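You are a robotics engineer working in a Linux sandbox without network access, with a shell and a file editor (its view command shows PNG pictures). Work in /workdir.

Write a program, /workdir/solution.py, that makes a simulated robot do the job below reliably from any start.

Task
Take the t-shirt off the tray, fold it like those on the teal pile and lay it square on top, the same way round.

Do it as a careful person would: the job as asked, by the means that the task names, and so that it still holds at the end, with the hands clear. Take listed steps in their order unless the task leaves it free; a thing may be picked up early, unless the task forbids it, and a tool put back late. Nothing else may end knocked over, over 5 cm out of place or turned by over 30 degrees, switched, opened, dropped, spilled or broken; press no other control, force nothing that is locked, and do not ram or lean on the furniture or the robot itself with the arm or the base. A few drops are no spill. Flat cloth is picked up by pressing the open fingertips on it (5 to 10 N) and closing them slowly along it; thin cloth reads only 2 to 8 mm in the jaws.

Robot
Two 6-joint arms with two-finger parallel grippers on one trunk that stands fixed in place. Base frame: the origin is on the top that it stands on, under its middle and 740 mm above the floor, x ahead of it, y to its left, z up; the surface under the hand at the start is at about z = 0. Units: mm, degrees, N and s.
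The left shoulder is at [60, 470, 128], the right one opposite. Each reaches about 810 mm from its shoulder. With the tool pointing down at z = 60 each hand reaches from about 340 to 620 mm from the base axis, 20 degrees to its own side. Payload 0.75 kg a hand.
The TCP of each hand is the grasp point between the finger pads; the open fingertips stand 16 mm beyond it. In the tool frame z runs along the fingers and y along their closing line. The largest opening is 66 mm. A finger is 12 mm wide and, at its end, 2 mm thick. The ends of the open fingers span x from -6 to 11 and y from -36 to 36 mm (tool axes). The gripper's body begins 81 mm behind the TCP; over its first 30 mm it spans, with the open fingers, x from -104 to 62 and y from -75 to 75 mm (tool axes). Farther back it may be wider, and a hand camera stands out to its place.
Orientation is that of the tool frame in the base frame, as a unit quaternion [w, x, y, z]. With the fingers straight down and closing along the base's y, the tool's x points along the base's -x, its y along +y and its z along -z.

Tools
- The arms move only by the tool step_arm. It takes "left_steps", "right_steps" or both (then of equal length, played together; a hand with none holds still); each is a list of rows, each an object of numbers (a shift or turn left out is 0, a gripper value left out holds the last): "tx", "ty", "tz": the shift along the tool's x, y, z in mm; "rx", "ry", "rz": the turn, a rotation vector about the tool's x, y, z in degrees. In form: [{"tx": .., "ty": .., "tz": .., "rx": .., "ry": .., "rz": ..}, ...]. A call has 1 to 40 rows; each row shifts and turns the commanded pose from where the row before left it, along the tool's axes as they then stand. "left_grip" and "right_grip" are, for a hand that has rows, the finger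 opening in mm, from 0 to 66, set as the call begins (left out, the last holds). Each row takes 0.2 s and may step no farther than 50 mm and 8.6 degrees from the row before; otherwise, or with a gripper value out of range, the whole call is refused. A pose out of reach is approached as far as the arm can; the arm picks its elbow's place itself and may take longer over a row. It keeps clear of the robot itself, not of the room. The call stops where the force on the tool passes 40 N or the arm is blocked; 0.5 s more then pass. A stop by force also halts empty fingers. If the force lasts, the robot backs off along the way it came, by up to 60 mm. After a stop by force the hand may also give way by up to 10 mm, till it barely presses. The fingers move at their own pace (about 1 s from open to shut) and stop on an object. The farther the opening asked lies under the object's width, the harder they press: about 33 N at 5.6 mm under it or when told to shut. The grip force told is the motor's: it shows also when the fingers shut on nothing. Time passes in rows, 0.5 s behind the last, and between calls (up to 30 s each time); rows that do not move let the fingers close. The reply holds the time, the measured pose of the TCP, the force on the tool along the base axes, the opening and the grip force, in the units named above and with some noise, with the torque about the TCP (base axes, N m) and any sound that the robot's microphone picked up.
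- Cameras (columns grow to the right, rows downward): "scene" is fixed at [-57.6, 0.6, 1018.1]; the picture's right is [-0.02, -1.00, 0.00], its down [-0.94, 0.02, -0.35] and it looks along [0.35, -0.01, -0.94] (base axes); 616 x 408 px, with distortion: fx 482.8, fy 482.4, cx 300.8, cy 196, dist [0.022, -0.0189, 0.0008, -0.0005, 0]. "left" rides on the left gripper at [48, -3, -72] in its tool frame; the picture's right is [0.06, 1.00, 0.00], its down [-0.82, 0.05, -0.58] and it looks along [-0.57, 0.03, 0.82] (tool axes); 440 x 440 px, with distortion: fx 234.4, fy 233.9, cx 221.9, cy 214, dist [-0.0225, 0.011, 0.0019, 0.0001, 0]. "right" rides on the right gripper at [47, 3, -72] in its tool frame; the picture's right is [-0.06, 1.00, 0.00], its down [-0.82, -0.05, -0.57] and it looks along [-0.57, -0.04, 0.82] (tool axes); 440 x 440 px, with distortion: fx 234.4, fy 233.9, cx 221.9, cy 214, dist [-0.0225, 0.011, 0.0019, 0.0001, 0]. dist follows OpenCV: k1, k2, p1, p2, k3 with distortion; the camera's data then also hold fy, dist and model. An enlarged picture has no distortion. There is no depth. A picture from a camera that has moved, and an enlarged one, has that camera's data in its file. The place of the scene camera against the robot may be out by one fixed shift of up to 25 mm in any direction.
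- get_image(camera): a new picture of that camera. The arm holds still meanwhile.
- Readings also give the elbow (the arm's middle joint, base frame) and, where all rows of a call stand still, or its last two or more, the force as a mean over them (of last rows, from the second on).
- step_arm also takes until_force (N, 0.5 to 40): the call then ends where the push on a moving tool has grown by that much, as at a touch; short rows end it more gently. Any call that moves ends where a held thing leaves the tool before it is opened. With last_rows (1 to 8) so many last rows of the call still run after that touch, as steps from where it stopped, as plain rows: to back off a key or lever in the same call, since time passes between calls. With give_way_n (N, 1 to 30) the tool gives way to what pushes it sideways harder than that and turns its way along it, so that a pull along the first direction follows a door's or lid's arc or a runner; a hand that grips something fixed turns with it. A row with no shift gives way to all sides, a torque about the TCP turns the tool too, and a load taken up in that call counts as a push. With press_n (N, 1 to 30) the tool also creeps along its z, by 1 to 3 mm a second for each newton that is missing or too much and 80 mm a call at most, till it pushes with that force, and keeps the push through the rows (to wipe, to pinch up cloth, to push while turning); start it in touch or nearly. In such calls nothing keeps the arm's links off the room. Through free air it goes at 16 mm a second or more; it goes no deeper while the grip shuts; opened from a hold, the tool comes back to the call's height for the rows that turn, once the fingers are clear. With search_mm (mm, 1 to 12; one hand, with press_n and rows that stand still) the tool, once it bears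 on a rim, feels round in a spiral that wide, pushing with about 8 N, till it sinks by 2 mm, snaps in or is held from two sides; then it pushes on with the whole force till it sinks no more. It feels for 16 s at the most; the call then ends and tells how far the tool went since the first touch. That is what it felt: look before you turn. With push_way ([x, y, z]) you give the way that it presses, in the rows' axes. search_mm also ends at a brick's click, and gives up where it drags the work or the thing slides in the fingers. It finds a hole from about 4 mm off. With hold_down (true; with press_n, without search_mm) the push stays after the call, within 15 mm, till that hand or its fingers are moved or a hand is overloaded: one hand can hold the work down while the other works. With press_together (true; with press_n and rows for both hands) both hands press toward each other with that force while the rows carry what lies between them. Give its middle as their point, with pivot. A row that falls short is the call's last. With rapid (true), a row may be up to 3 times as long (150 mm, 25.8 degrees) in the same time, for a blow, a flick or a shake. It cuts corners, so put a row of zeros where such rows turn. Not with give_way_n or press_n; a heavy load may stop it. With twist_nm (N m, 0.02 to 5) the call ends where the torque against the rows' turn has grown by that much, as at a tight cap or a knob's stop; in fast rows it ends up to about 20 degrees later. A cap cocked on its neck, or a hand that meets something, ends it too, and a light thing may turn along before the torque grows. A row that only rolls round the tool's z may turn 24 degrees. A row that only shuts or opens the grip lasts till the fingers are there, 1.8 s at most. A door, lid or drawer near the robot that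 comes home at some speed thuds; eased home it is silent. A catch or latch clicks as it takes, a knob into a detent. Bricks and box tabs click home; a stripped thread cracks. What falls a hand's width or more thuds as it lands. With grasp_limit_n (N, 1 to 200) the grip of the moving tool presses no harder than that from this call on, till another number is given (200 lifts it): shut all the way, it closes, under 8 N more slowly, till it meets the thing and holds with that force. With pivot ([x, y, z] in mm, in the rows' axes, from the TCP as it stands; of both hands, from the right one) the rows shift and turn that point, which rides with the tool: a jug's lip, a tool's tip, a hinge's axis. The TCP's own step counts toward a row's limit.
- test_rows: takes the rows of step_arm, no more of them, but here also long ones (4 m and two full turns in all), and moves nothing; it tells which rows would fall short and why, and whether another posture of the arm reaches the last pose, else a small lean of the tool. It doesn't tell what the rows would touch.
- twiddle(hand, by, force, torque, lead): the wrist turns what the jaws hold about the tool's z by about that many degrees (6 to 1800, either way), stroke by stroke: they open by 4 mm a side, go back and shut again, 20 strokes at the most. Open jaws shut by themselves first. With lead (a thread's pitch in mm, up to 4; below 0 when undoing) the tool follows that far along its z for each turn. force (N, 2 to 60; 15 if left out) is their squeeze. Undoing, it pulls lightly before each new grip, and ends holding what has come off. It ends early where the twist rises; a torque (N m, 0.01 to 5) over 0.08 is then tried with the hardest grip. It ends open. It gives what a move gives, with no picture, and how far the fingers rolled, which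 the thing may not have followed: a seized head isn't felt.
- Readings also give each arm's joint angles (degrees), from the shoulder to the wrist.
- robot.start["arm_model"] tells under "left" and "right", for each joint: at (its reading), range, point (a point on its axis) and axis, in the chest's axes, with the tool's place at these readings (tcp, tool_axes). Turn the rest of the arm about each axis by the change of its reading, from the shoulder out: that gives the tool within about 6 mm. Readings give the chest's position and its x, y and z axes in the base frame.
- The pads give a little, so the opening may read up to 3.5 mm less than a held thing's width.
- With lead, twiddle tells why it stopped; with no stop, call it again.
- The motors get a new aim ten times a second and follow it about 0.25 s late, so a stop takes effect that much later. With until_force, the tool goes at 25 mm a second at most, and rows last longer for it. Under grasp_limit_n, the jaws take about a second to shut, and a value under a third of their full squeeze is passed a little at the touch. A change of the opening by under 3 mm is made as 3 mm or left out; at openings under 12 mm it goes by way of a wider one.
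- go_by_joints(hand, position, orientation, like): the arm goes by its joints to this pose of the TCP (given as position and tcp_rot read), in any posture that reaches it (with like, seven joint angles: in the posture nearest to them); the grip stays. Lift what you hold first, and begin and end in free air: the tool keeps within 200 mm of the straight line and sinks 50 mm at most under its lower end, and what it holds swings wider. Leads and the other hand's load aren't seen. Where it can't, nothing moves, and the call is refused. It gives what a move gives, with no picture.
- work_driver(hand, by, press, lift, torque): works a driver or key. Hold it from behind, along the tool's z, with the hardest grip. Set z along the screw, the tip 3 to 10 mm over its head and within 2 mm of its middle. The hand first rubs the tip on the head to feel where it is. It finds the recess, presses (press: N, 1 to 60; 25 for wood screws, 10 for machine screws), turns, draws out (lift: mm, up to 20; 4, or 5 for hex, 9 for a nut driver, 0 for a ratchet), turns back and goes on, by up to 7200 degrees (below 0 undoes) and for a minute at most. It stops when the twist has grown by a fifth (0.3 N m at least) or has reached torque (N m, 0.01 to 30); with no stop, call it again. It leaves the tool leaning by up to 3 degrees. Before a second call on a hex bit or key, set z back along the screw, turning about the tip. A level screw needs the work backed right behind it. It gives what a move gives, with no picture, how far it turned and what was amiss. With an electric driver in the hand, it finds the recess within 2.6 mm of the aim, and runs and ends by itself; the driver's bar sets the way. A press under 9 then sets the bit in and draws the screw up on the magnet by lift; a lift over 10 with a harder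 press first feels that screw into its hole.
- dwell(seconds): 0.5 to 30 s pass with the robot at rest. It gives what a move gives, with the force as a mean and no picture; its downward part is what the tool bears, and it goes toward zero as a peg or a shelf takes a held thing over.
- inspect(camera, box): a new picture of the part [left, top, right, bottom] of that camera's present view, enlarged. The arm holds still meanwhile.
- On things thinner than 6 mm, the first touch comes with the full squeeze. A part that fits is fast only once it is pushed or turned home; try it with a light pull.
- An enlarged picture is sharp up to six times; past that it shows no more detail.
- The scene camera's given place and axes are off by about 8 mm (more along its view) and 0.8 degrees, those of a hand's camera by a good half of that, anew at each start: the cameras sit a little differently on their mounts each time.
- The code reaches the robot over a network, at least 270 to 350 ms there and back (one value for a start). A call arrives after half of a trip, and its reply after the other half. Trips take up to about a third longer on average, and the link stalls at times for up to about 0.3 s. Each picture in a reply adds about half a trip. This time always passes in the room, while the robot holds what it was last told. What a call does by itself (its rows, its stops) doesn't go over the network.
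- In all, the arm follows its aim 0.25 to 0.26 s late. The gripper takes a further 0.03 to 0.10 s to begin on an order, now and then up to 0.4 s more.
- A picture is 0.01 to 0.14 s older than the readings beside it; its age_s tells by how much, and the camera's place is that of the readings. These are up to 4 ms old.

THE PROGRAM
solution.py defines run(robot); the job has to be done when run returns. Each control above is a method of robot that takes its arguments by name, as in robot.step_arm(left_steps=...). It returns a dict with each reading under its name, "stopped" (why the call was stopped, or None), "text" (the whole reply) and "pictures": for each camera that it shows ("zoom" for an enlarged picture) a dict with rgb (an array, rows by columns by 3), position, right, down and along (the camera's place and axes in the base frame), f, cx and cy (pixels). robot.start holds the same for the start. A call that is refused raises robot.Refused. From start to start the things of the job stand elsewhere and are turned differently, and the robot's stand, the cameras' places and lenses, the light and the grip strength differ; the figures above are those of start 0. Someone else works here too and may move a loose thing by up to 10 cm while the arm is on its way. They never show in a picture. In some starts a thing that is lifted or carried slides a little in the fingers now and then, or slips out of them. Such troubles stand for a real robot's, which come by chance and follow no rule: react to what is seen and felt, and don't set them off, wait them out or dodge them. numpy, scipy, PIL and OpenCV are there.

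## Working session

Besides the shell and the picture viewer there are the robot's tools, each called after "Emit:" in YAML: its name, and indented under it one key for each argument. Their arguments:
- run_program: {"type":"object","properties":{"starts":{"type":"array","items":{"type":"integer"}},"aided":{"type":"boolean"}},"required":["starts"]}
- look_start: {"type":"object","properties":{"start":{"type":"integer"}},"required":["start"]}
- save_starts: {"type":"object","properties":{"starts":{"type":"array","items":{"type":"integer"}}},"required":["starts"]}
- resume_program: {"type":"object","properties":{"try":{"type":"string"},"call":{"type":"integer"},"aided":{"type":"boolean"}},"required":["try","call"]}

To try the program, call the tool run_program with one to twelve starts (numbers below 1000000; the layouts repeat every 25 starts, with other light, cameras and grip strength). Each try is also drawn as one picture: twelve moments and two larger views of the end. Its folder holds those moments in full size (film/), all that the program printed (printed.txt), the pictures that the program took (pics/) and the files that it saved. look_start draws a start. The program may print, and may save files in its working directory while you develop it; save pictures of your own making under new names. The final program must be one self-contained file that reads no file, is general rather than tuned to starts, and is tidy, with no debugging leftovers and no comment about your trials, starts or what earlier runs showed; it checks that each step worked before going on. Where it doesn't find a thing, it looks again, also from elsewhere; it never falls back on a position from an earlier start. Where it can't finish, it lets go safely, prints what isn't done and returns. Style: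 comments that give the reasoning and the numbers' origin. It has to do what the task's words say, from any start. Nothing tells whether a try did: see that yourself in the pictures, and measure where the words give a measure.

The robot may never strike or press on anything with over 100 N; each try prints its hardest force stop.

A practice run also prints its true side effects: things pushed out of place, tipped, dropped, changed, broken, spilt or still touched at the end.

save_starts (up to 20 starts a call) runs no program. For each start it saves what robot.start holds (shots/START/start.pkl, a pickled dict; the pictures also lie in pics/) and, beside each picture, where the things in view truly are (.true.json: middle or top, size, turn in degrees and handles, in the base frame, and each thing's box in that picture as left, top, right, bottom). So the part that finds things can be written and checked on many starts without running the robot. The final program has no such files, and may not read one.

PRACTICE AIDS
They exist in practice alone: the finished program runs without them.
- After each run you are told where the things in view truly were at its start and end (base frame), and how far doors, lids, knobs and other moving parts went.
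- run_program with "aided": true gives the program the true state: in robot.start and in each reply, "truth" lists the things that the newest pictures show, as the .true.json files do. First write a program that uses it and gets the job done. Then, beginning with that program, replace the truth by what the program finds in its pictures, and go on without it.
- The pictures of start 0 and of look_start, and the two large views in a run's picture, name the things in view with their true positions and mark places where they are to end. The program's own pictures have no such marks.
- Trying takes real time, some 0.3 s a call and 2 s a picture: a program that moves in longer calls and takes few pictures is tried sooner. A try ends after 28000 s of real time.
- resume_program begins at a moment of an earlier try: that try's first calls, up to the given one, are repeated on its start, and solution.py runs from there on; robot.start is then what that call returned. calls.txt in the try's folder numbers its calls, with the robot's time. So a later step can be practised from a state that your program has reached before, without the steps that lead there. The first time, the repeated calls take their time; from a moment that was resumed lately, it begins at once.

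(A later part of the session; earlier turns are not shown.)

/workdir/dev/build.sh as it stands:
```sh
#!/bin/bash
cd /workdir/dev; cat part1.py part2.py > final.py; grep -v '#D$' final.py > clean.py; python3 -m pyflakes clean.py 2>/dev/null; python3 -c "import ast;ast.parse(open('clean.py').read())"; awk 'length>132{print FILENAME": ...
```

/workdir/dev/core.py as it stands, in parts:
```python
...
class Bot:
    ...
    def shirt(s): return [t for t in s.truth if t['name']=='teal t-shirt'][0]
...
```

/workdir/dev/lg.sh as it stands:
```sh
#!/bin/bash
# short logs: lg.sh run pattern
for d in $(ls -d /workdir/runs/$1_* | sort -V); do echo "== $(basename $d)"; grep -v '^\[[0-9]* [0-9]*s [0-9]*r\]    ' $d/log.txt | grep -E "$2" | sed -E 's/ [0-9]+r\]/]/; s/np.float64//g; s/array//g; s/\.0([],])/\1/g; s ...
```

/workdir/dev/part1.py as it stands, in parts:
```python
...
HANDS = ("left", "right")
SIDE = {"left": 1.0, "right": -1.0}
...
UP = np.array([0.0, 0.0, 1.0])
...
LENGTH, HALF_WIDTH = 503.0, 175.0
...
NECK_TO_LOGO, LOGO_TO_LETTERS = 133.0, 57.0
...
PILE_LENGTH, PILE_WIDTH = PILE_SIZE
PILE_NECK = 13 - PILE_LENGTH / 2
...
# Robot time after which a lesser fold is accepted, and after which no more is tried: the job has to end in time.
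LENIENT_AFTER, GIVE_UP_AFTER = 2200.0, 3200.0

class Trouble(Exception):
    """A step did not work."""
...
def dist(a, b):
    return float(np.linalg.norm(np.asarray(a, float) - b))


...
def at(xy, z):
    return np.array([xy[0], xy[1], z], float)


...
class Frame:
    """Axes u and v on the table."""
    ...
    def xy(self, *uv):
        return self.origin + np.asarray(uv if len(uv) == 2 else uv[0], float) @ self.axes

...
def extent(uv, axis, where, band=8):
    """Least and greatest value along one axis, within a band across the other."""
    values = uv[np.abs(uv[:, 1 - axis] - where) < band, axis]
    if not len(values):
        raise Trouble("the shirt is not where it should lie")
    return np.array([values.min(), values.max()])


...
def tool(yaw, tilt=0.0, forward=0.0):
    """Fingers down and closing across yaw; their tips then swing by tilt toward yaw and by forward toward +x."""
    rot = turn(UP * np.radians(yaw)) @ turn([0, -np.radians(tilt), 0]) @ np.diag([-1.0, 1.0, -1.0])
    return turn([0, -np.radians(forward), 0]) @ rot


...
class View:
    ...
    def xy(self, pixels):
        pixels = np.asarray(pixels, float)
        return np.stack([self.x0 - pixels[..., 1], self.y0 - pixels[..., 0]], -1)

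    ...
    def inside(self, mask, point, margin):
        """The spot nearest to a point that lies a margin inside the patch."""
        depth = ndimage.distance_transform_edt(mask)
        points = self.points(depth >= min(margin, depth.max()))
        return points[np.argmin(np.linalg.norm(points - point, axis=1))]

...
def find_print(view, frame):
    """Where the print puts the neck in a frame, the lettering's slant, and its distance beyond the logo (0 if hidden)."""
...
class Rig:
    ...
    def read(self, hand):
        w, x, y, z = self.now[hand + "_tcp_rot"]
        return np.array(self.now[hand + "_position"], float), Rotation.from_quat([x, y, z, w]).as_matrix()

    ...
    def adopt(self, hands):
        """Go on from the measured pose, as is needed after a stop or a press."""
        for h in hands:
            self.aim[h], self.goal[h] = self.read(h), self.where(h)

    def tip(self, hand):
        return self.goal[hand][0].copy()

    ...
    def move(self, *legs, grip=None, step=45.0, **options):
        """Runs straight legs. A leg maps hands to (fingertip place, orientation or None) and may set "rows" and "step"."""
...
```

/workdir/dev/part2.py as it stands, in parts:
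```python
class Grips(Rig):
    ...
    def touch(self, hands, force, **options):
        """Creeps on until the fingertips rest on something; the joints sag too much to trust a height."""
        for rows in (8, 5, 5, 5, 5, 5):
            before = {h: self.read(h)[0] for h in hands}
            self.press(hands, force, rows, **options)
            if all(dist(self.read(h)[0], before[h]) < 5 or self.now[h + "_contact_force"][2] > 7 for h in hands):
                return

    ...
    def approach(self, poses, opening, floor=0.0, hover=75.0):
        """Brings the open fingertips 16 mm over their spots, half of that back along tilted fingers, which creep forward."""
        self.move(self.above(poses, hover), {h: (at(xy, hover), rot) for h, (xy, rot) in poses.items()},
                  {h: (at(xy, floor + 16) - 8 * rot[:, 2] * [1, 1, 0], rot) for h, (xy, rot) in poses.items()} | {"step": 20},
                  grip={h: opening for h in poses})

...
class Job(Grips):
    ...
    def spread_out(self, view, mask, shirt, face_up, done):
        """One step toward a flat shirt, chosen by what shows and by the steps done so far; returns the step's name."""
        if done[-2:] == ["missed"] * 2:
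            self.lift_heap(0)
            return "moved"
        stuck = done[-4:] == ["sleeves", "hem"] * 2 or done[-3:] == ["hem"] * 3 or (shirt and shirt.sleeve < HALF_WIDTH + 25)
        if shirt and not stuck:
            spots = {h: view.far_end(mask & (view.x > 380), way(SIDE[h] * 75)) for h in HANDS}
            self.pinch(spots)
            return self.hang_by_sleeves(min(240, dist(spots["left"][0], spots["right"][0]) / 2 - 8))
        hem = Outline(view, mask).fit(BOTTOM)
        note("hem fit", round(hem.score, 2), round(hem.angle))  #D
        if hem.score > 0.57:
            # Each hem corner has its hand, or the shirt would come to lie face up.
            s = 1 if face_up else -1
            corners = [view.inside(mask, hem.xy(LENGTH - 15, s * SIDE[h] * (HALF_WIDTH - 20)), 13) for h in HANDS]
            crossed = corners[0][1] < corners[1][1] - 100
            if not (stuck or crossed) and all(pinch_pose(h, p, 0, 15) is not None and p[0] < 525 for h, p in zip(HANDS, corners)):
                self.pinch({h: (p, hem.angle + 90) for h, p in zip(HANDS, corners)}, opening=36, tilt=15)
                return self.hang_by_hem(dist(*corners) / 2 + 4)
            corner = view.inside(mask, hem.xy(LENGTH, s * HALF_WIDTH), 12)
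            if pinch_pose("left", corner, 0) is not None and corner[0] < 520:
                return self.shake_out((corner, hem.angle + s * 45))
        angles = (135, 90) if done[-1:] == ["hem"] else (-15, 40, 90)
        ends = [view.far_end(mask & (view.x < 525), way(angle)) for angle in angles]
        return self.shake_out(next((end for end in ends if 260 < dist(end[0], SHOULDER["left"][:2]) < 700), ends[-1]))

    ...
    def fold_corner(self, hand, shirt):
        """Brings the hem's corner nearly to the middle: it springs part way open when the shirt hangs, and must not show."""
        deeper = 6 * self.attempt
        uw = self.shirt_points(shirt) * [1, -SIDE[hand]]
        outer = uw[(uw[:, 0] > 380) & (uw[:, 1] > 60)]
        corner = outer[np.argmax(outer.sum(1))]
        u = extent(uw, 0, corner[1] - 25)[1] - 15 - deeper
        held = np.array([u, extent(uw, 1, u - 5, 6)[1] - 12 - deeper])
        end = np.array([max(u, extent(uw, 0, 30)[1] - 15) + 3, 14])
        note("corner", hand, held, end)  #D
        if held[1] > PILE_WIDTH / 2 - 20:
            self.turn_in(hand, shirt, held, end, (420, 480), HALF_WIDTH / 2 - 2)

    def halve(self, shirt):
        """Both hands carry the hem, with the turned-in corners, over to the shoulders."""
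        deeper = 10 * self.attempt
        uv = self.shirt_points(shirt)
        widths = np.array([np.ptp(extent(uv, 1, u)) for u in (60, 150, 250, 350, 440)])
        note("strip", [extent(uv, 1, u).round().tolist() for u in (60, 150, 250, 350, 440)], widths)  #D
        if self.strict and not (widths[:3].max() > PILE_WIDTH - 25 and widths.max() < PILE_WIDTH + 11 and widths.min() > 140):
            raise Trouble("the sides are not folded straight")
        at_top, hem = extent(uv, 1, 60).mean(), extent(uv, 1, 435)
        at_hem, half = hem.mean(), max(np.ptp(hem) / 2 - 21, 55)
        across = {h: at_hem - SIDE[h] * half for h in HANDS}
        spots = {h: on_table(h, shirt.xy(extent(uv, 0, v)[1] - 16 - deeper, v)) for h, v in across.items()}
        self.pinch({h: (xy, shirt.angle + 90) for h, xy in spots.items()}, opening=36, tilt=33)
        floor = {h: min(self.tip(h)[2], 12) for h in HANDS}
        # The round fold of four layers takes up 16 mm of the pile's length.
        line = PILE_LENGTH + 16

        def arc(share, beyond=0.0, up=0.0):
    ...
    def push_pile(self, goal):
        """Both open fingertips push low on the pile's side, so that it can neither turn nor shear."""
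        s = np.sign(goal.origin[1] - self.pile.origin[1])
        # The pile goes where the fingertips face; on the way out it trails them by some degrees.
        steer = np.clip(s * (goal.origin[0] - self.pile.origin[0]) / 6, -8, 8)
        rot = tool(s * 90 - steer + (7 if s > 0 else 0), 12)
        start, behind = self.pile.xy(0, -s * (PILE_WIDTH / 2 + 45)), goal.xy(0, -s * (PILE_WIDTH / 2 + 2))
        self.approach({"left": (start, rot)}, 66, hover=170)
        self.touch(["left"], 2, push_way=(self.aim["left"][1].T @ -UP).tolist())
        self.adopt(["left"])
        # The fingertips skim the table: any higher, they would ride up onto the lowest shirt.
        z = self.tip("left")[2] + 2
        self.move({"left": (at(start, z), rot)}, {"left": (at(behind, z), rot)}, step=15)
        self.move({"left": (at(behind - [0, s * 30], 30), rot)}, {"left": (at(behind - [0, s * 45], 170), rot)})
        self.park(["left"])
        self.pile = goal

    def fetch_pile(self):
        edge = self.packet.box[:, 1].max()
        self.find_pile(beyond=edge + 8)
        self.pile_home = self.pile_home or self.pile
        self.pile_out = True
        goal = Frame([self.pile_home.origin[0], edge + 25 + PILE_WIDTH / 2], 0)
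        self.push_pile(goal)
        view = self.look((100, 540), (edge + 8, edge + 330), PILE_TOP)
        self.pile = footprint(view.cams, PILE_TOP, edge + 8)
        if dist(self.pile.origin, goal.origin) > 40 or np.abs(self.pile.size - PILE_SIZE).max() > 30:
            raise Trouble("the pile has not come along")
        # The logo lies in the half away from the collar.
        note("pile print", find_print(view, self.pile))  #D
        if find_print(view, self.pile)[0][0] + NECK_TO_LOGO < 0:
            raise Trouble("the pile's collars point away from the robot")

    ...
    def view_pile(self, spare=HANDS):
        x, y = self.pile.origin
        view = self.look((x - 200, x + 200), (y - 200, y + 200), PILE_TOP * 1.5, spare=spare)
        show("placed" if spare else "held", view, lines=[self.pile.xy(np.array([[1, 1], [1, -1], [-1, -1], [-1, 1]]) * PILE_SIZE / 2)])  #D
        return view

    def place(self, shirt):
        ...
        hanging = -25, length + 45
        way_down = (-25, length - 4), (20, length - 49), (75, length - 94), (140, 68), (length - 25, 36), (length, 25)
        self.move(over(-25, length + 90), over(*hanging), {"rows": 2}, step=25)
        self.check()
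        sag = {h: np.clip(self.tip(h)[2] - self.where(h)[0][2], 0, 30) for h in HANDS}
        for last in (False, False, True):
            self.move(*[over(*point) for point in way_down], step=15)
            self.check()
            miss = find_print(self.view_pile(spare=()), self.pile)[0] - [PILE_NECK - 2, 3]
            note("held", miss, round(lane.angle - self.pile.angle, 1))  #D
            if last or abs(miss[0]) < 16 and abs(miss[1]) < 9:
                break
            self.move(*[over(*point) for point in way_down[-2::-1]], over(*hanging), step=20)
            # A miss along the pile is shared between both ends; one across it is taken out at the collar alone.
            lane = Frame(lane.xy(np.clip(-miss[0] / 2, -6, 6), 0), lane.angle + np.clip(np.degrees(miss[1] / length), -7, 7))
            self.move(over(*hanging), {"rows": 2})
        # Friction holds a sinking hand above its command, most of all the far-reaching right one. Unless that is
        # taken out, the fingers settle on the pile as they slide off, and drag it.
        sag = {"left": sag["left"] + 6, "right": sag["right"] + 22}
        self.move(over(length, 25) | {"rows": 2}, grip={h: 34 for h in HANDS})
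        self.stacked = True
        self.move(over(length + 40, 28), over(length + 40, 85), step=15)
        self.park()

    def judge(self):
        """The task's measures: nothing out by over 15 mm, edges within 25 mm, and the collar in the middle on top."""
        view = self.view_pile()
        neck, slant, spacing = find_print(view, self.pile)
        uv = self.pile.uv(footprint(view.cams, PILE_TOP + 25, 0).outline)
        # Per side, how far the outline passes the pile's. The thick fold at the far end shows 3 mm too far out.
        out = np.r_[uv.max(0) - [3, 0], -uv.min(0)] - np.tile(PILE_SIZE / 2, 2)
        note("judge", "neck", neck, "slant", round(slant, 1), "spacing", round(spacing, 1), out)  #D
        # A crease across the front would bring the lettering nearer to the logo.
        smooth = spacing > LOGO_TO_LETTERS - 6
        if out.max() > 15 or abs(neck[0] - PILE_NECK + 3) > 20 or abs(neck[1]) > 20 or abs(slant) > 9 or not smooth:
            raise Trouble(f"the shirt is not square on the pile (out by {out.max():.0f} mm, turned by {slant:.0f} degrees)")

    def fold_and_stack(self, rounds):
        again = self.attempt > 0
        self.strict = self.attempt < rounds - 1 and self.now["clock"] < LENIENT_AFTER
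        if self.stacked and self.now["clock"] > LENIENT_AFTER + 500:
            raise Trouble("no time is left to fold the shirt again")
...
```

```bash
cd /workdir/dev; sed -n 360,704p part1.py; cat /workdir/solution.py; cat ../runs/041_start1/solution.py
```

```text
def footprint(cams, top, beyond):
    """The rectangle that a pile covers, left of y = beyond. Seen aslant, only that is teal both at its foot and at its top."""
    area = (90, 560), (beyond, 840)
    high, low = View(cams, top - 8, *area), View(cams, 8, *area)
    found = high.rectangle(solid(high.teal & low.teal))
    show("footprint", high, lines=[found.box]); note("footprint", found.origin, round(found.angle, 1), found.size)  #D
    return found


def find_print(view, frame):
    """Where the print puts the neck in a frame, the lettering's slant, and its distance beyond the logo (0 if hidden)."""
    cloth = solid(view.teal)
    ink = view.printed(cloth)
    # White and teal hold as much blue as green, yellow a third less; the teal shows the camera's colour cast.
    blue = view.soft[..., 2] / view.soft[..., 1]
    yellow = blue < 0.87 * np.median(blue[cloth])
    logo = frame.uv(view.points(ink & ~yellow & largest(ndimage.binary_dilation(ink & ~yellow, iterations=7))))
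    letters = frame.uv(view.points(ink & yellow))
    if len(logo) < 700:
        raise Trouble("the print does not show")
    note("print", len(logo), len(letters))  #D
    slant = spacing = 0.0
    if len(letters) > 200 and np.ptp(letters[:, 1]) > 70:
        slant = -np.degrees(np.arctan(np.polyfit(letters[:, 1], letters[:, 0], 1)[0]))
        spacing = letters[:, 0].mean() - logo[:, 0].mean()
    return logo.mean(0) - NECK_TO_LOGO * way(slant), slant, spacing


# ---------------------------------------------------------------- the shirt's shape

def pattern():
    """Points every 8 mm along the flat shirt's outline: their places, outward normals, parts and sides."""
    rows = []
    for (u0, v0, name), (u1, v1, _) in zip(HALF_OUTLINE, HALF_OUTLINE[1:]):
        a, b = np.array([u0, v0]), np.array([u1, v1])
        count = round(dist(a, b) / 8)
        du, dv = unit(b - a)
        for share in (np.arange(count) + 0.5) / count:
            for side in (1, -1):
                rows.append(((a + (b - a) * share) * [1, side], np.array([-dv, du * side]), name, side))
    return [np.array(column) for column in zip(*rows)]


POINTS, NORMALS, PARTS, SIDES = pattern()


def plane(numbers):
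    return np.stack([numbers.real, numbers.imag], -1)


def stray(uv, margin):
    """Share of an outline that lies beside or beyond the pattern's hem end, where a true hem has no cloth."""
    u, v = uv[..., 0], np.abs(uv[..., 1])
    return np.mean((u > LENGTH + margin) | (u > LENGTH - 150) & (v > HALF_WIDTH + margin), -1)


class Outline:
    """The edge of the shirt as it lies, in which parts of the pattern are looked for."""

    def __init__(self, view, mask):
        raw = view.outline(mask)
        self.points = ndimage.gaussian_filter1d(raw, 2, axis=0, mode="wrap")
        tangent = ndimage.gaussian_filter1d(raw, 4, axis=0, order=1, mode="wrap")
        normals = tangent[:, ::-1] * [1, -1] / np.maximum(np.linalg.norm(tangent, axis=1, keepdims=True), 1e-6)
        self.normals = normals * np.sign(np.sum(normals * (raw - raw.mean(0))))
        self.tree = cKDTree(self.points)

    def hem_corner(self):
        """Place and outward direction of a far, square corner whose straight legs (155 mm) are too long for a sleeve's."""
        length = np.r_[0, np.cumsum(np.linalg.norm(np.diff(self.points, axis=0), axis=1))]
        here, offsets = np.arange(0, length[-1], 3.0), np.linspace(15, 155, 15)
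        index = np.searchsorted(length, (here[:, None, None] + np.array([offsets, -offsets])) % length[-1])
        legs, corner = self.points[index] @ [1, 1j], np.searchsorted(length, here)
        chords = legs[..., -1] - legs[..., 0]
        chords /= np.maximum(np.abs(chords), 1e-6)
        bow = np.abs(((legs - legs[..., :1]) / (chords[..., None] + 1e-9)).imag).max((1, 2))
        skew = np.abs(90 - np.abs(np.angle(chords[:, 0] * chords[:, 1].conj(), deg=True)))
        outward = -plane(chords.sum(1))
        good = (bow < 7) & (skew < 22) & (np.sum(outward * self.normals[corner], 1) > 0) & (outward[:, 0] > 0.3)
        if not good.any():
            return None
        best = np.argmin(np.where(good, bow, np.inf))
        return self.points[corner[best]], unit(outward[best])

    def agreement(self, points, normals, width):
        """For each point, 0 to 1: how well it lies on the outline and faces the same way; and its nearest outline point."""
        gaps, nearest = self.tree.query(points, distance_upper_bound=3 * width)
        nearest = np.minimum(nearest, len(self.points) - 1)
        facing = np.sum(normals * self.normals[nearest], -1)
        return np.exp(-0.5 * (gaps / width) ** 2) * np.clip((facing - 0.8) / 0.15, 0, 1), nearest

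    def refine(self, frame, points, normals, width):
        """One least-squares step that slides and turns the pattern onto the outline."""
        placed = frame.xy(points)
        weight, nearest = self.agreement(placed, normals @ frame.axes, width)
        centre, across = placed.mean(0), self.normals[nearest]
        arm = placed - centre
        rows = np.c_[across, (arm[:, 0] * across[:, 1] - arm[:, 1] * across[:, 0]) / 100]
        miss = np.sum((self.points[nearest] - placed) * across, 1)
        step = np.linalg.solve(rows.T @ (rows * weight[:, None]) + 0.2 * np.eye(3), rows.T @ (miss * weight))
        spin = step[2] / 100
        return Frame(centre + step[:2] + turn(UP * spin)[:2, :2] @ (frame.origin - centre), frame.angle + np.degrees(spin))

    def fit(self, parts, side=None):
        """The shirt's frame that best lays these parts of the pattern on the outline; its score is the share that fits.

        Cloth edges wave by about 8 mm. Candidates come from laying 14 pattern points on every outline point in turn.
        """
        chosen = np.isin(PARTS, parts) & ((SIDES == side) | (side is None))
        points, normals = POINTS[chosen], NORMALS[chosen]
        penalty = 3 if parts == BOTTOM else 0
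        z, n = points @ [1, 1j], normals @ [1, 1j]
        anchors = np.linspace(0, len(z) - 1, 14).astype(int)
        spin = (self.normals[::4] @ [1, 1j])[:, None] / n[anchors]
        shift = ((self.points[::4] @ [1, 1j])[:, None] - spin * z[anchors]).reshape(-1, 1)
        spin = spin.reshape(-1, 1)
        scores = self.agreement(plane(spin * z[::3] + shift), plane(spin * n[::3]), 12)[0].mean(1)
        scores -= penalty * stray(plane((self.points[::12] @ [1, 1j] - shift) / spin), 25)
        found = []
        for k in np.argsort(-scores)[:40]:
            frame = Frame(plane(shift[k, 0]), np.angle(spin[k, 0], deg=True))
            for width in (16, 16, 12, 12, 8, 8, 8):
                frame = self.refine(frame, points, normals, width)
            frame.side = side
            frame.score = (self.agreement(frame.xy(points), normals @ frame.axes, 8)[0].mean()
                           - penalty * stray(frame.uv(self.points), 15))
            found.append(frame)
        return max(found, key=lambda frame: frame.score)


def measure_laid(points):
    """Frame of a shirt that lies with its collar away from the robot, with the measures that tell how flat it is."""
    xs = np.arange(140, 331, 10)
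    slope, y = np.polyfit(xs, [extent(points, 1, x, 2).mean() for x in xs], 1)
    shirt = Frame([560, y + slope * 560], heading([-1, -slope]))
    uv = shirt.uv(points)
    # The collar hangs over the table's edge, so u = 0 is reckoned from the sloping shoulder seams.
    seam_u, seam_v, _ = zip(*HALF_OUTLINE[3:5])
    shoulders = [np.mean([extent(uv, 0, s * v, 2)[0] - np.interp(v, seam_v, seam_u) for v in (100, 120, 140)]) for s in (1, -1)]
    shirt = Frame(shirt.xy(np.mean(shoulders), 0), shirt.angle)
    uv = shirt.uv(points)
    shirt.hem = np.array([extent(uv, 0, v)[1] for v in (-140, 0, 140)])
    shirt.width = min(np.ptp(extent(uv, 1, u)) for u in (250, 300, 350, 400, 440))
    shirt.sleeve = min(extent(uv, 1, 115, 55) * [-1, 1])
    shirt.skew = abs(shoulders[0] - shoulders[1])
    note("laid", shirt.origin, round(shirt.angle, 1), shirt.hem, round(shirt.width), round(shirt.sleeve), round(shirt.skew))  #D
    return shirt


def ready_to_fold(shirt, slack):
    """In its place, and of nearly full length and width: any crease or tucked sleeve makes it smaller than the pattern."""
    in_place = abs(wrap(shirt.angle - 180)) < 5 and abs(shirt.origin[0] - 557) < 18 and abs(shirt.origin[1] - MIDDLE) < 35
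    return (in_place and shirt.hem.min() > LENGTH - 48 - slack and np.ptp(shirt.hem) < 22 + slack and shirt.skew < 14 + slack
            and shirt.width > 2 * HALF_WIDTH - 17 - slack and shirt.sleeve > HALF_WIDTH + 30 - slack)


# ---------------------------------------------------------------- moving and looking

class Rig:
    """Moves the fingertips in the base frame, with the errors of joints and scene camera taken out."""

    def __init__(self, robot):
        self.robot, self.now = robot, robot.start
        self.scene = robot.start["pictures"]["scene"]
        self.scene_error = np.zeros(6)
        self.offsets = {h: np.zeros(6) for h in HANDS}
        # aim: the TCP's commanded pose, as the robot counts it; goal: the true pose of the fingertips that it stands for.
        self.aim, self.goal = {}, {}
        self.adopt(HANDS)

    def call(self, name, **arguments):
        try:
            reply = getattr(self.robot, name)(**arguments)
        except self.robot.Refused as refusal:
            raise Trouble(str(refusal)) from refusal
        if "left_position" in reply:
            self.now = reply
        return reply

    def read(self, hand):
        w, x, y, z = self.now[hand + "_tcp_rot"]
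        return np.array(self.now[hand + "_position"], float), Rotation.from_quat([x, y, z, w]).as_matrix()

    def where(self, hand):
        tcp, rot = offset_pose(hand, *self.read(hand), self.offsets[hand])
        return tcp + rot @ TIP, rot

    def adopt(self, hands):
        """Go on from the measured pose, as is needed after a stop or a press."""
        for h in hands:
            self.aim[h], self.goal[h] = self.read(h), self.where(h)

    def tip(self, hand):
        return self.goal[hand][0].copy()

    def above(self, hands, z):
        """A leg straight up to a height, for hands that are lower."""
        return {h: (at(self.tip(h), max(self.tip(h)[2], z)), None) for h in hands}

    def between(self, hand, start, end, share):
        """The pose to command a share of the way from one fingertip pose to another."""
        tip = start[0] + (end[0] - start[0]) * share
        rot = start[1] @ turn(Rotation.from_matrix(start[1].T @ end[1]).as_rotvec() * share)
        # A wrist that truly bends less than it reads comes to its end sooner.
        rot = leaned(hand, tip, rot, min(118, 120 + np.degrees(self.offsets[hand][4])))
        return offset_pose(hand, tip - rot @ TIP, rot, -self.offsets[hand])

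    def plan(self, legs, step):
        """Poses to command, evenly spaced by at most a step and 7.5 degrees, and the fingertip poses at the end."""
        hands = [h for h in HANDS if any(h in leg for leg in legs)]
        last, path, shares = dict(self.goal), [], np.linspace(0, 1, 21)
        for leg in legs:
            ends = {}
            for h in hands:
                tip, rot = leg.get(h, last[h])
                ends[h] = np.array(tip, float), last[h][1] if rot is None else rot
            samples = [{h: self.between(h, last[h], ends[h], share) for h in hands} for share in shares]
            costs = [max(max(dist(a[h][0], b[h][0]) / leg.get("step", step), degrees_between(a[h][1], b[h][1]) / 7.5)
                         for h in hands) + 1e-6 for a, b in zip(samples, samples[1:])]
            spent = np.cumsum([0] + costs)
            count = max(leg.get("rows", 1), int(np.ceil(spent[-1] - 1e-3)))
            for share in np.interp(np.linspace(0, spent[-1], count + 1)[1:], spent, shares):
                path.append({h: self.between(h, last[h], ends[h], share) for h in hands})
            last.update(ends)
        return path, last

    def move(self, *legs, grip=None, step=45.0, **options):
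        """Runs straight legs. A leg maps hands to (fingertip place, orientation or None) and may set "rows" and "step"."""
        grip = grip or {}
        path, ends = self.plan([{h: self.goal[h] for h in grip} | legs[0], *legs[1:]], step)
        rows, aim = {h: [] for h in path[0]}, dict(self.aim)
        for poses in path:
            # A row may step 50 mm and 8.6 degrees at most.
            parts = max(int(np.ceil(max(dist(aim[h][0], p) / 49.5, degrees_between(aim[h][1], r) / 8.5, 0.1)))
                        for h, (p, r) in poses.items())
            for h, (p, r) in poses.items():
                here, rot = aim[h]
                spin = Rotation.from_matrix(rot.T @ r).as_rotvec() / parts
                for _ in range(parts):
                    values = np.r_[rot.T @ (p - here) / parts, np.degrees(spin)]
                    rows[h].append(dict(zip(("tx", "ty", "tz", "rx", "ry", "rz"), map(float, values))))
                    rot = rot @ turn(spin)
                aim[h] = p, r
        for first in range(0, max(map(len, rows.values())), 40):
            reply = self.call("step_arm", **{h + "_steps": r[first:first + 40] for h, r in rows.items()},
                              **{h + "_grip": float(g) for h, g in grip.items()}, **options)
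            if reply["stopped"] or "out of reach" in reply["text"]:
                self.adopt(rows)
                raise Trouble(reply["stopped"] or "an arm fell short of its way")
        self.aim, self.goal = aim, ends

    def park(self, hands=HANDS, **options):
        """Up, then out to the sides, where the hands don't hide the table from the scene camera."""
        self.move(self.above(hands, 130), {h: ([300, SIDE[h] * 540, 240], tool(0)) for h in hands}, **options)

    def zoom(self, points):
        """An enlarged scene picture of the box round some points, or None if they are out of view."""
        uv = project(shifted(self.scene, self.scene_error), points)
        size = self.scene["rgb"].shape[1::-1]
        low, high = np.clip(uv.min(0), 0, size), np.clip(uv.max(0), 0, size)
        if (high - low).min() < 20:
            return None
        return self.call("inspect", camera="scene", box=[int(v) for v in (*low, *high)])["pictures"]["zoom"]

    def hand_picture(self, hand):
        """The hand's picture at its true pose, cut off above the fingers."""
        cam = self.call("get_image", camera=hand)["pictures"][hand]
        tcp, rot = self.read(hand)
        clear = int(project(cam, tcp + rot @ TIP)[1]) - 24
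        true_tcp, true_rot = offset_pose(hand, tcp, rot, self.offsets[hand])
        fix = true_rot @ rot.T
        return dict(cam, rgb=cam["rgb"][:clear], position=true_tcp + fix @ (cam["position"] - tcp),
                    **{k: fix @ cam[k] for k in ("right", "down", "along")})

    def lookout(self, hand, y):
        """Three hand pictures that together span the table's depth."""
        scene = shifted(self.call("get_image", camera="scene")["pictures"]["scene"], self.scene_error)
        cams = []
        for x, tilt in ((170, 0), (215, 14), (290, 24)):
            self.move({hand: ([x, y, 325], tool(0, tilt))}, {"rows": 2}, grip={hand: 66})
            cams.append(aligned(self.hand_picture(hand), scene))
        self.park([hand])
        return cams

    def look(self, xs=(-20, 640), ys=(-400, 470), z=4.0, tiles=1, spare=HANDS):
        """A view of part of the table. Where the scene camera misses cloth, a spare hand looks as well."""
        cuts = np.linspace(*ys, tiles + 1)
        cams = [self.zoom([[x, y, z] for x in xs for y in part]) for part in zip(cuts, cuts[1:])]
        view = View([shifted(cam, self.scene_error) for cam in cams if cam], z, xs, ys)
        hidden = view.hidden_side()
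        if hidden in spare:
            return View(view.cams + self.lookout(hidden, SIDE[hidden] * 210), z, xs, ys)
        if spare and view.teal.sum() < 5000:
            return View(view.cams + self.lookout(spare[0], SIDE[spare[0]] * 40), z, xs, ys)
        return view

    def in_view(self, point):
        uv = project(self.scene, point)
        return bool(np.all(uv > 22) and np.all(uv < np.array(self.scene["rgb"].shape[1::-1]) - 22))

    def sight_fingertips(self, hand):
        """Shows the shut fingers to the scene camera at several heights and tilts; yields what each picture tells."""
        for x, y, z, tilt, yaw in ((400, 300, 40, 45, 90), (330, 150, 40, 45, 100), (230, 180, 40, 45, 110),
                                   (430, 120, 90, 70, 90), (440, 300, 100, 70, 90), (330, 250, 200, 70, 90)):
            # A spot out of view moves inward; on the tray's side the hand stays well above the heap.
            spots = [np.array([x, SIDE[hand] * v, z if hand == "left" and v >= 120 else max(z, 150)]) for v in range(y, -60, -30)]
            spot = next(filter(self.in_view, spots), None)
            if spot is None:
                continue
            # The gripper's body hides the tips up to 48 degrees from its axis; a hand that tilts more must stay higher.
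            sight = self.scene["position"] - spot
            tilt = np.clip(56 - np.degrees(np.arctan2(sight[:2] @ way(-SIDE[hand] * yaw), sight[2])), tilt, 75)
            spot[2] = max(spot[2], 2 * tilt - 50)
            self.move(self.above([hand], spot[2]), {hand: (spot, tool(-SIDE[hand] * yaw, tilt))}, {"rows": 1}, grip={hand: 0})
            tcp, rot = self.read(hand)
            tip = tcp + rot @ TIP
            cam = self.zoom([tip + [a, b, 0] for a in (-60, 60) for b in (-60, 60)])
            pixel = fingertip_pixel(cam, tcp, rot) if cam else None
            if pixel is not None:
                lever = np.array([np.cross(axis, tip - point) for point, axis in posture(hand, tcp, rot)[2]]).T
                yield cam, tip, lever, pixel
        self.park([hand], grip={hand: 50})

    def calibrate(self):
        """Fits the scene camera's pose and the joints' offsets to the sightings, each held to its stated spread."""
        seen = [(i, *sighting) for i, hand in enumerate(HANDS) for sighting in self.sight_fingertips(hand)]
        spread = np.r_[[15.0] * 3, np.radians([0.6] * 3 + [0.5, 0.5, 0.5, 2, 2, 2] * 2)]

        def misses(errors):
            return np.array([(project(shifted(cam, errors), tip + lever @ errors[6 + 6 * i:12 + 6 * i]) - pixel)
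                             * dist(tip, cam["position"]) / cam["f"] for i, cam, tip, lever, pixel in seen])

        while len(seen) >= 5:
            errors = least_squares(lambda e: np.r_[misses(e).ravel(), e / spread], np.zeros(18), x_scale=spread,
                                   loss="soft_l1", f_scale=2.0).x
            left_over = np.hypot(*misses(errors).T)
            if left_over.max() < 4 and np.degrees(np.abs(errors[6:]).max()) < 9:
                self.scene_error, self.offsets = errors[:6], {"left": errors[6:12], "right": errors[12:]}
                self.goal = {h: self.where(h) for h in HANDS}
                note("calibration", left_over.round(1), errors[:3], np.degrees(errors[3:]))  #D
                return
            del seen[np.argmax(left_over)]
        raise Trouble("the scene camera does not see the fingertips")
import os,sys,traceback; sys.path.insert(0,'/workdir/dev')
import final_041 as final,dbg
from final_041 import *
dbg.hook(final)
def run(robot):
    try: go(robot)
    except Exception: dbg.note(traceback.format_exc()[-300:])
def push(j,goal,var):
    tilt,press={'A':(12,1),'B':(4,1),'C':(4,0)}[var]
    s=np.sign(goal.origin[1]-j.pile.origin[1])
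    steer=np.clip(s*(goal.origin[0]-j.pile.origin[0])/6,-8,8)
    rot=tool(s*90-steer+(7 if s>0 else 0),tilt)
    start,behind=j.pile.xy(0,-s*(PILE_WIDTH/2+45)),goal.xy(0,-s*(PILE_WIDTH/2+2))
    j.approach({'left':(start,rot)},66,hover=170)
    down=(j.aim['left'][1].T@-UP).tolist()
    j.touch(['left'],2,push_way=down); j.adopt(['left'])
    z=j.tip('left')[2]; res='ok'
    try:
        if press: j.move({'left':(at(behind,z),rot)},step=15,press_n=press,push_way=down)
        else: j.move({'left':(at(start,z+2),rot)},{'left':(at(behind,z+2),rot)},step=15)
    except Trouble as e: res='STOP'
    w,F=j.where('left')[0],np.array(j.now['left_contact_force']); j.adopt(['left'])
    j.move({'left':(at(w[:2]-[0,s*30],30),rot)},{'left':(at(w[:2]-[0,s*45],170),rot)}); j.park(['left'])
    j.attempt=0
    j.pile=footprint(j.lookout('left',400 if s>0 else 300),PILE_TOP,0)
    P=[(np.round(t['centre'][:2]).tolist(),t['yaw']) for t in j.truth if 'folded' in t['name']]
    dbg.note('RES',var,int(s),res,'z0',round(z,1),'end',w,F,'miss',j.pile.origin-goal.origin,P)
def go(robot):
    j=Job(robot); k=dbg.start_no()
    j.calibrate(); j.attempt=0; j.find_pile(); home=j.pile
    for i in range(3):
        var='ABC'[(k+i)%3]
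        push(j,Frame([home.origin[0],200],0),var); push(j,home,var)
import os,sys,traceback; sys.path.insert(0,'/workdir/dev')
import final_041 as final,dbg
dbg.hook(final)
Job=final.Job
judge,call=Job.judge,Job.call
def judged(j):
    try: judge(j)
    finally:
        dbg.note('TS',[t for t in j.truth or [] if t['name']=='teal t-shirt'],[(t['centre'],t['yaw']) for t in j.truth or [] if 'folded' in t['name']]); dbg.note('CK placed',j.n)
    dbg.note('GOOD')
def limited(j,name,**k):
    if j.now['clock']>900: raise RuntimeError('late')
    return call(j,name,**k)
Job.judge,Job.call=judged,limited
def run(robot):
    try: final.run(robot)
    except Exception: dbg.note(traceback.format_exc()[-700:])
    dbg.note('END')
```

```bash
cd /workdir; dev/lg.sh 041 'TROUBLE|judge|GOOD|held|END' | cut -c1-170 | head -150
```

```text
== 041_start1
[159 389s] held [-5. 6.8] 2.0
[163 398s] judge neck [-117.2 21.1] slant -4.5 spacing 53.9 [-1.5 13.5 2.5 -3.5]
[163 398s] TROUBLE fold_and_stack the shirt is not square on the pile (out by 13 mm, turned by -4 degrees)
[202 513s] TROUBLE spread_out stopped in row 27 (right hand): the held thing left the tool; the commanded pose is now the measured one
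[243 630s] TROUBLE fold_sleeve there is nothing in the fingers
[316 816s] held [-33.7 7.7] 2.0
[320 829s] held [-27.8 -5.6] 4.0
[324 843s] held [-22.4 -0.4] 2.5
[328 852s] judge neck [-134.1 2.5] slant 1.2 spacing 57.3 [11.9 8.1 6.7 14.9]
[328 852s] TROUBLE fold_and_stack the shirt is not square on the pile (out by 15 mm, turned by 1 degrees)
[345 903s] END
== 041_start25
[120 280s] TROUBLE spread_out there is nothing in the fingers
[137 319s] TROUBLE spread_out there is nothing in the fingers
[347 813s] TROUBLE fold_corner there is nothing in the fingers
[353 828s] TROUBLE fold_corner there is nothing in the fingers
[381 900s] END
== 041_start60
[156 398s] held [ -8.7 -10.3] 2.0
[160 412s] held [-5.6 -0.2] -0.7
[164 422s] judge neck [-117.3 5.9] slant 1.6 spacing 56.1 [ 9.4 -2.3 -2. -4.5]
[164 422s] GOOD
[184 474s] END
== 041_start66
[143 364s] TROUBLE fetch_pile stopped in row 30 (left hand): the force on the tool passed its limit at 40 N (the readings are from after the stop); the commanded pose is 
[168 428s] held [-10.2 11. ] 2.0
[172 442s] held [-3.5 10.8] 4.9
[176 456s] held [-2.5 -1. ] 7.7
[180 465s] judge neck [-115.9 4.1] slant 1.7 spacing 56.4 [ 6.5 -0.5 4.5 24.5]
[180 465s] TROUBLE fold_and_stack the shirt is not square on the pile (out by 24 mm, turned by 2 degrees)
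[324 861s] held [-12.7 5. ] 2.0
[328 870s] judge neck [-123.5 4.8] slant 1.7 spacing 57.2 [-0.1 1.2 -0.6 -3.3]
[328 870s] GOOD
[339 902s] END
== 041_start74
[199 435s] TROUBLE halve an arm fell short of its way
[250 559s] TROUBLE fetch_pile the print does not show
[260 574s] TROUBLE fetch_pile the pile does not stand free and in full view
[301 666s] TROUBLE fold_and_stack the print does not show
[385 901s] END
== 041_start82
[198 441s] TROUBLE fetch_pile stopped in row 31 (left hand): the force on the tool passed its limit at 40 N (the readings are from after the stop); the commanded pose is 
[231 520s] held [ 9.7 -0.9] 2.0
[243 544s] judge neck [-108.4 11.5] slant -0.1 spacing 58.5 [ 5.3 8.2 -3.7 10. ]
[243 544s] GOOD
[263 593s] END
== 041_start83
[157 390s] held [ 2.1 -11.4] 2.0
[161 404s] held [-0.8 -3.2] -1.0
[165 413s] judge neck [-113.3 4.4] slant -0.2 spacing 55.7 [ 2. 7.5 -3. 17.5]
[165 413s] TROUBLE fold_and_stack the shirt is not square on the pile (out by 18 mm, turned by -0 degrees)
[339 901s] END
== 041_start87
[153 386s] held [-1.1 -7.2] 2.0
[157 395s] judge neck [-113.8 9.3] slant -0.3 spacing 56.7 [ 7.8 1. -1.3 11.2]
[157 395s] GOOD
[177 444s] END
== 041_start160
[340 870s] held [0.4 5.2] 2.0
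[344 879s] judge neck [-111.5 3.6] slant 1.5 spacing 55.2 [ 2.6 -4.1 -3.5 -1. ]
[344 879s] GOOD
[349 901s] END
== 041_start163
[162 413s] held [ 7.2 -6.3] 2.0
[166 422s] judge neck [-106.7 -1.5] slant 3.8 spacing 53.8 [ 3.6 3.5 -3.9 -2. ]
[166 422s] GOOD
[186 472s] END
== 041_start168
[154 387s] held [ -6.7 -19.3] 2.0
[158 401s] held [-5.3 -3.9] -3.0
[162 410s] judge neck [-117.7 -1.5] slant 2.4 spacing 57.0 [10. 2.9 -2.1 -1.5]
[162 410s] GOOD
[183 464s] END
== 041_start171
[150 369s] TROUBLE fetch_pile stopped in row 27 (left hand): the force on the tool passed its limit at 40 N (the readings are from after the stop); the commanded pose is 
[175 432s] held [-5.6 25. ] 2.0
[179 447s] held [ -1.9 -11.6] 8.5
[183 461s] held [-3.8 9.9] 5.5
[187 470s] judge neck [-115.9 8.7] slant -0.4 spacing 56.3 [ 6.8 -0.6 -5.4 36. ]
[187 470s] TROUBLE fold_and_stack the shirt is not square on the pile (out by 36 mm, turned by -0 degrees)
[340 902s] END
```

```bash
cd /workdir/dev; cp part1.py part1_041.py; cp part2.py part2_041.py; python3 - <<'EOF'
def sub(path, pairs):
    s = open(path).read()
    for a, b in pairs:
        assert s.count(a) == 1, (s.count(a), a)
        s = s.replace(a, b)
    open(path, 'w').write(s)

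sub('part1.py', [
("LENIENT_AFTER, GIVE_UP_AFTER = 2200.0, 3200.0", "LENIENT_AFTER, GIVE_UP_AFTER = 2000.0, 2700.0"),
('''    """Where the print puts the neck in a frame, the lettering's slant, and its distance beyond the logo (0 if hidden)."""
''', '''    """Where the print puts the neck in a frame, the lettering's slant and its distance beyond the logo.

    The last two are 0 if the lettering is hidden; without the logo there is no answer.
    """
'''),
('''        raise Trouble("the print does not show")
''', '''        return None
'''),
])

sub('part2.py', [
# pile push
('''        # The pile goes where the fingertips face; on the way out it trails them by some degrees.
        steer = np.clip(s * (goal.origin[0] - self.pile.origin[0]) / 6, -8, 8)
        rot = tool(s * 90 - steer + (7 if s > 0 else 0), 12)
        start, behind = self.pile.xy(0, -s * (PILE_WIDTH / 2 + 45)), goal.xy(0, -s * (PILE_WIDTH / 2 + 2))
        self.approach({"left": (start, rot)}, 66, hover=170)
        self.touch(["left"], 2, push_way=(self.aim["left"][1].T @ -UP).tolist())
        self.adopt(["left"])
        # The fingertips skim the table: any higher, they would ride up onto the lowest shirt.
        z = self.tip("left")[2] + 2
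        self.move({"left": (at(start, z), rot)}, {"left": (at(behind, z), rot)}, step=15)
        self.move(''',
'''        # The pile goes where the fingertips face; on the way out it trails them by some degrees and a centimetre.
        lead, trail = (10, 7) if s > 0 else (0, 0)
        rot = tool(s * 90 + trail - np.clip(s * (goal.origin[0] + lead - self.pile.origin[0]) / 6, -8, 8), 12)
        start, behind = self.pile.xy(0, -s * (PILE_WIDTH / 2 + 45)), goal.xy(lead, -s * (PILE_WIDTH / 2 + 2))
        self.approach({"left": (start, rot)}, 66, hover=170)
        down = (self.aim["left"][1].T @ -UP).tolist()
        self.touch(["left"], 2, push_way=down)
        self.adopt(["left"])
        # The fingertips feel their way along the table: at a set height they would dig in, or ride up the lowest shirt.
        self.move({"left": (at(behind, self.tip("left")[2]), rot)}, step=15, press_n=1, push_way=down)
        self.adopt(["left"])
        self.move('''),
('''        if find_print(view, self.pile)[0][0] + NECK_TO_LOGO < 0:
''', '''        seen = find_print(view, self.pile)
        if seen and seen[0][0] + NECK_TO_LOGO < 0:
'''),
# halve
('''        at_top, hem = extent(uv, 1, 60).mean(), extent(uv, 1, 435)
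''', '''        # The hem lands a centimetre left of the middle: its right corner lies uppermost and opens the most when hung.
        at_top, hem = extent(uv, 1, 60).mean() - 10, extent(uv, 1, 435)
'''),
# place
('''            miss = find_print(self.view_pile(spare=()), self.pile)[0] - [PILE_NECK - 2, 3]
''', '''            seen = find_print(self.view_pile(spare=()), self.pile)
            miss = seen[0] - [PILE_NECK - 2, 0] if seen else np.zeros(2)
'''),
('''            if last or abs(miss[0]) < 16 and abs(miss[1]) < 9:
''', '''            # Each hanging loosens the turned-in corners, so a miss of half the task's 25 mm across the pile is let pass.
            if last or abs(miss[0]) < 20 and abs(miss[1]) < 12:
'''),
('''            # A miss along the pile is shared between both ends; one across it is taken out at the collar alone.
            lane = Frame(lane.xy(np.clip(-miss[0] / 2, -6, 6), 0), lane.angle + np.clip(np.degrees(miss[1] / length), -7, 7))
''', '''            # A miss along the pile is shared between both ends; most of one across it is taken out at the collar alone.
            swing = np.clip(np.degrees(0.7 * miss[1] / length), -7, 7)
            lane = Frame(lane.xy(np.clip(-miss[0] / 2, -6, 6), 0), lane.angle + swing)
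'''),
# judge
('''        neck, slant, spacing = find_print(view, self.pile)
''', '''        seen = find_print(view, self.pile)
        if not seen:
            raise Trouble("the print does not show on top of the pile")
        neck, slant, spacing = seen
'''),
('''        smooth = spacing > LOGO_TO_LETTERS - 6
        if out.max() > 15 or abs(neck[0] - PILE_NECK + 3) > 20 or abs(neck[1]) > 20 or abs(slant) > 9 or not smooth:
            raise Trouble(f"the shirt is not square on the pile (out by {out.max():.0f} mm, turned by {slant:.0f} degrees)")
''', '''        smooth = spacing > LOGO_TO_LETTERS - 6
        within = out.max() < 15 and (out[:2] + out[2:]).max() < 24
        centred = abs(neck[0] - PILE_NECK + 4) < 22 and abs(neck[1]) < 20 and abs(slant) < 9
        report = f"out by {out.max():.0f} mm, collar off by {dist(neck, [PILE_NECK, 0]):.0f} mm, turned by {slant:.0f} degrees"
        if not (smooth and within and centred):
            raise Trouble(f"the shirt is not {'square' if smooth else 'smooth'} on the pile ({report})")
        print(f"{self.now['clock']:.0f} s: the shirt lies on the pile ({report})")
'''),
# deeper pinches
('''        deeper = 6 * self.attempt
''', '''        deeper = 10 * self.attempt
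'''),
('''            corners = [view.inside(mask, hem.xy(LENGTH - 15, s * SIDE[h] * (HALF_WIDTH - 20)), 13) for h in HANDS]
''', '''            depth = 23 if done[-1:] == ["missed"] else 13
            corners = [view.inside(mask, hem.xy(LENGTH - 15, s * SIDE[h] * (HALF_WIDTH - 20)), depth) for h in HANDS]
'''),
])
EOF
./build.sh; timeout 500 python3 t10.py 21 2>&1 | tail -15
```

```text
1355 clean.py
[ 357. -490.] 0.0
sleeves
shaken
hem
sleeves
hem
sleeves
sleeves
flatten <final.Frame object at 0x7fa2e3911fd0>
the shirt is not square on the pile (out by 18 mm, collar off by 36 mm, turned by -1 degrees)
done 227
```

```bash
cd /workdir; cp dev/clean.py solution.py; cp dev/final.py dev/final_043.py; python3 -c "import solution; print('ok')"; grep -n "#D\|note(\|show(" solution.py | head; nproc
```

```text
ok
2
```

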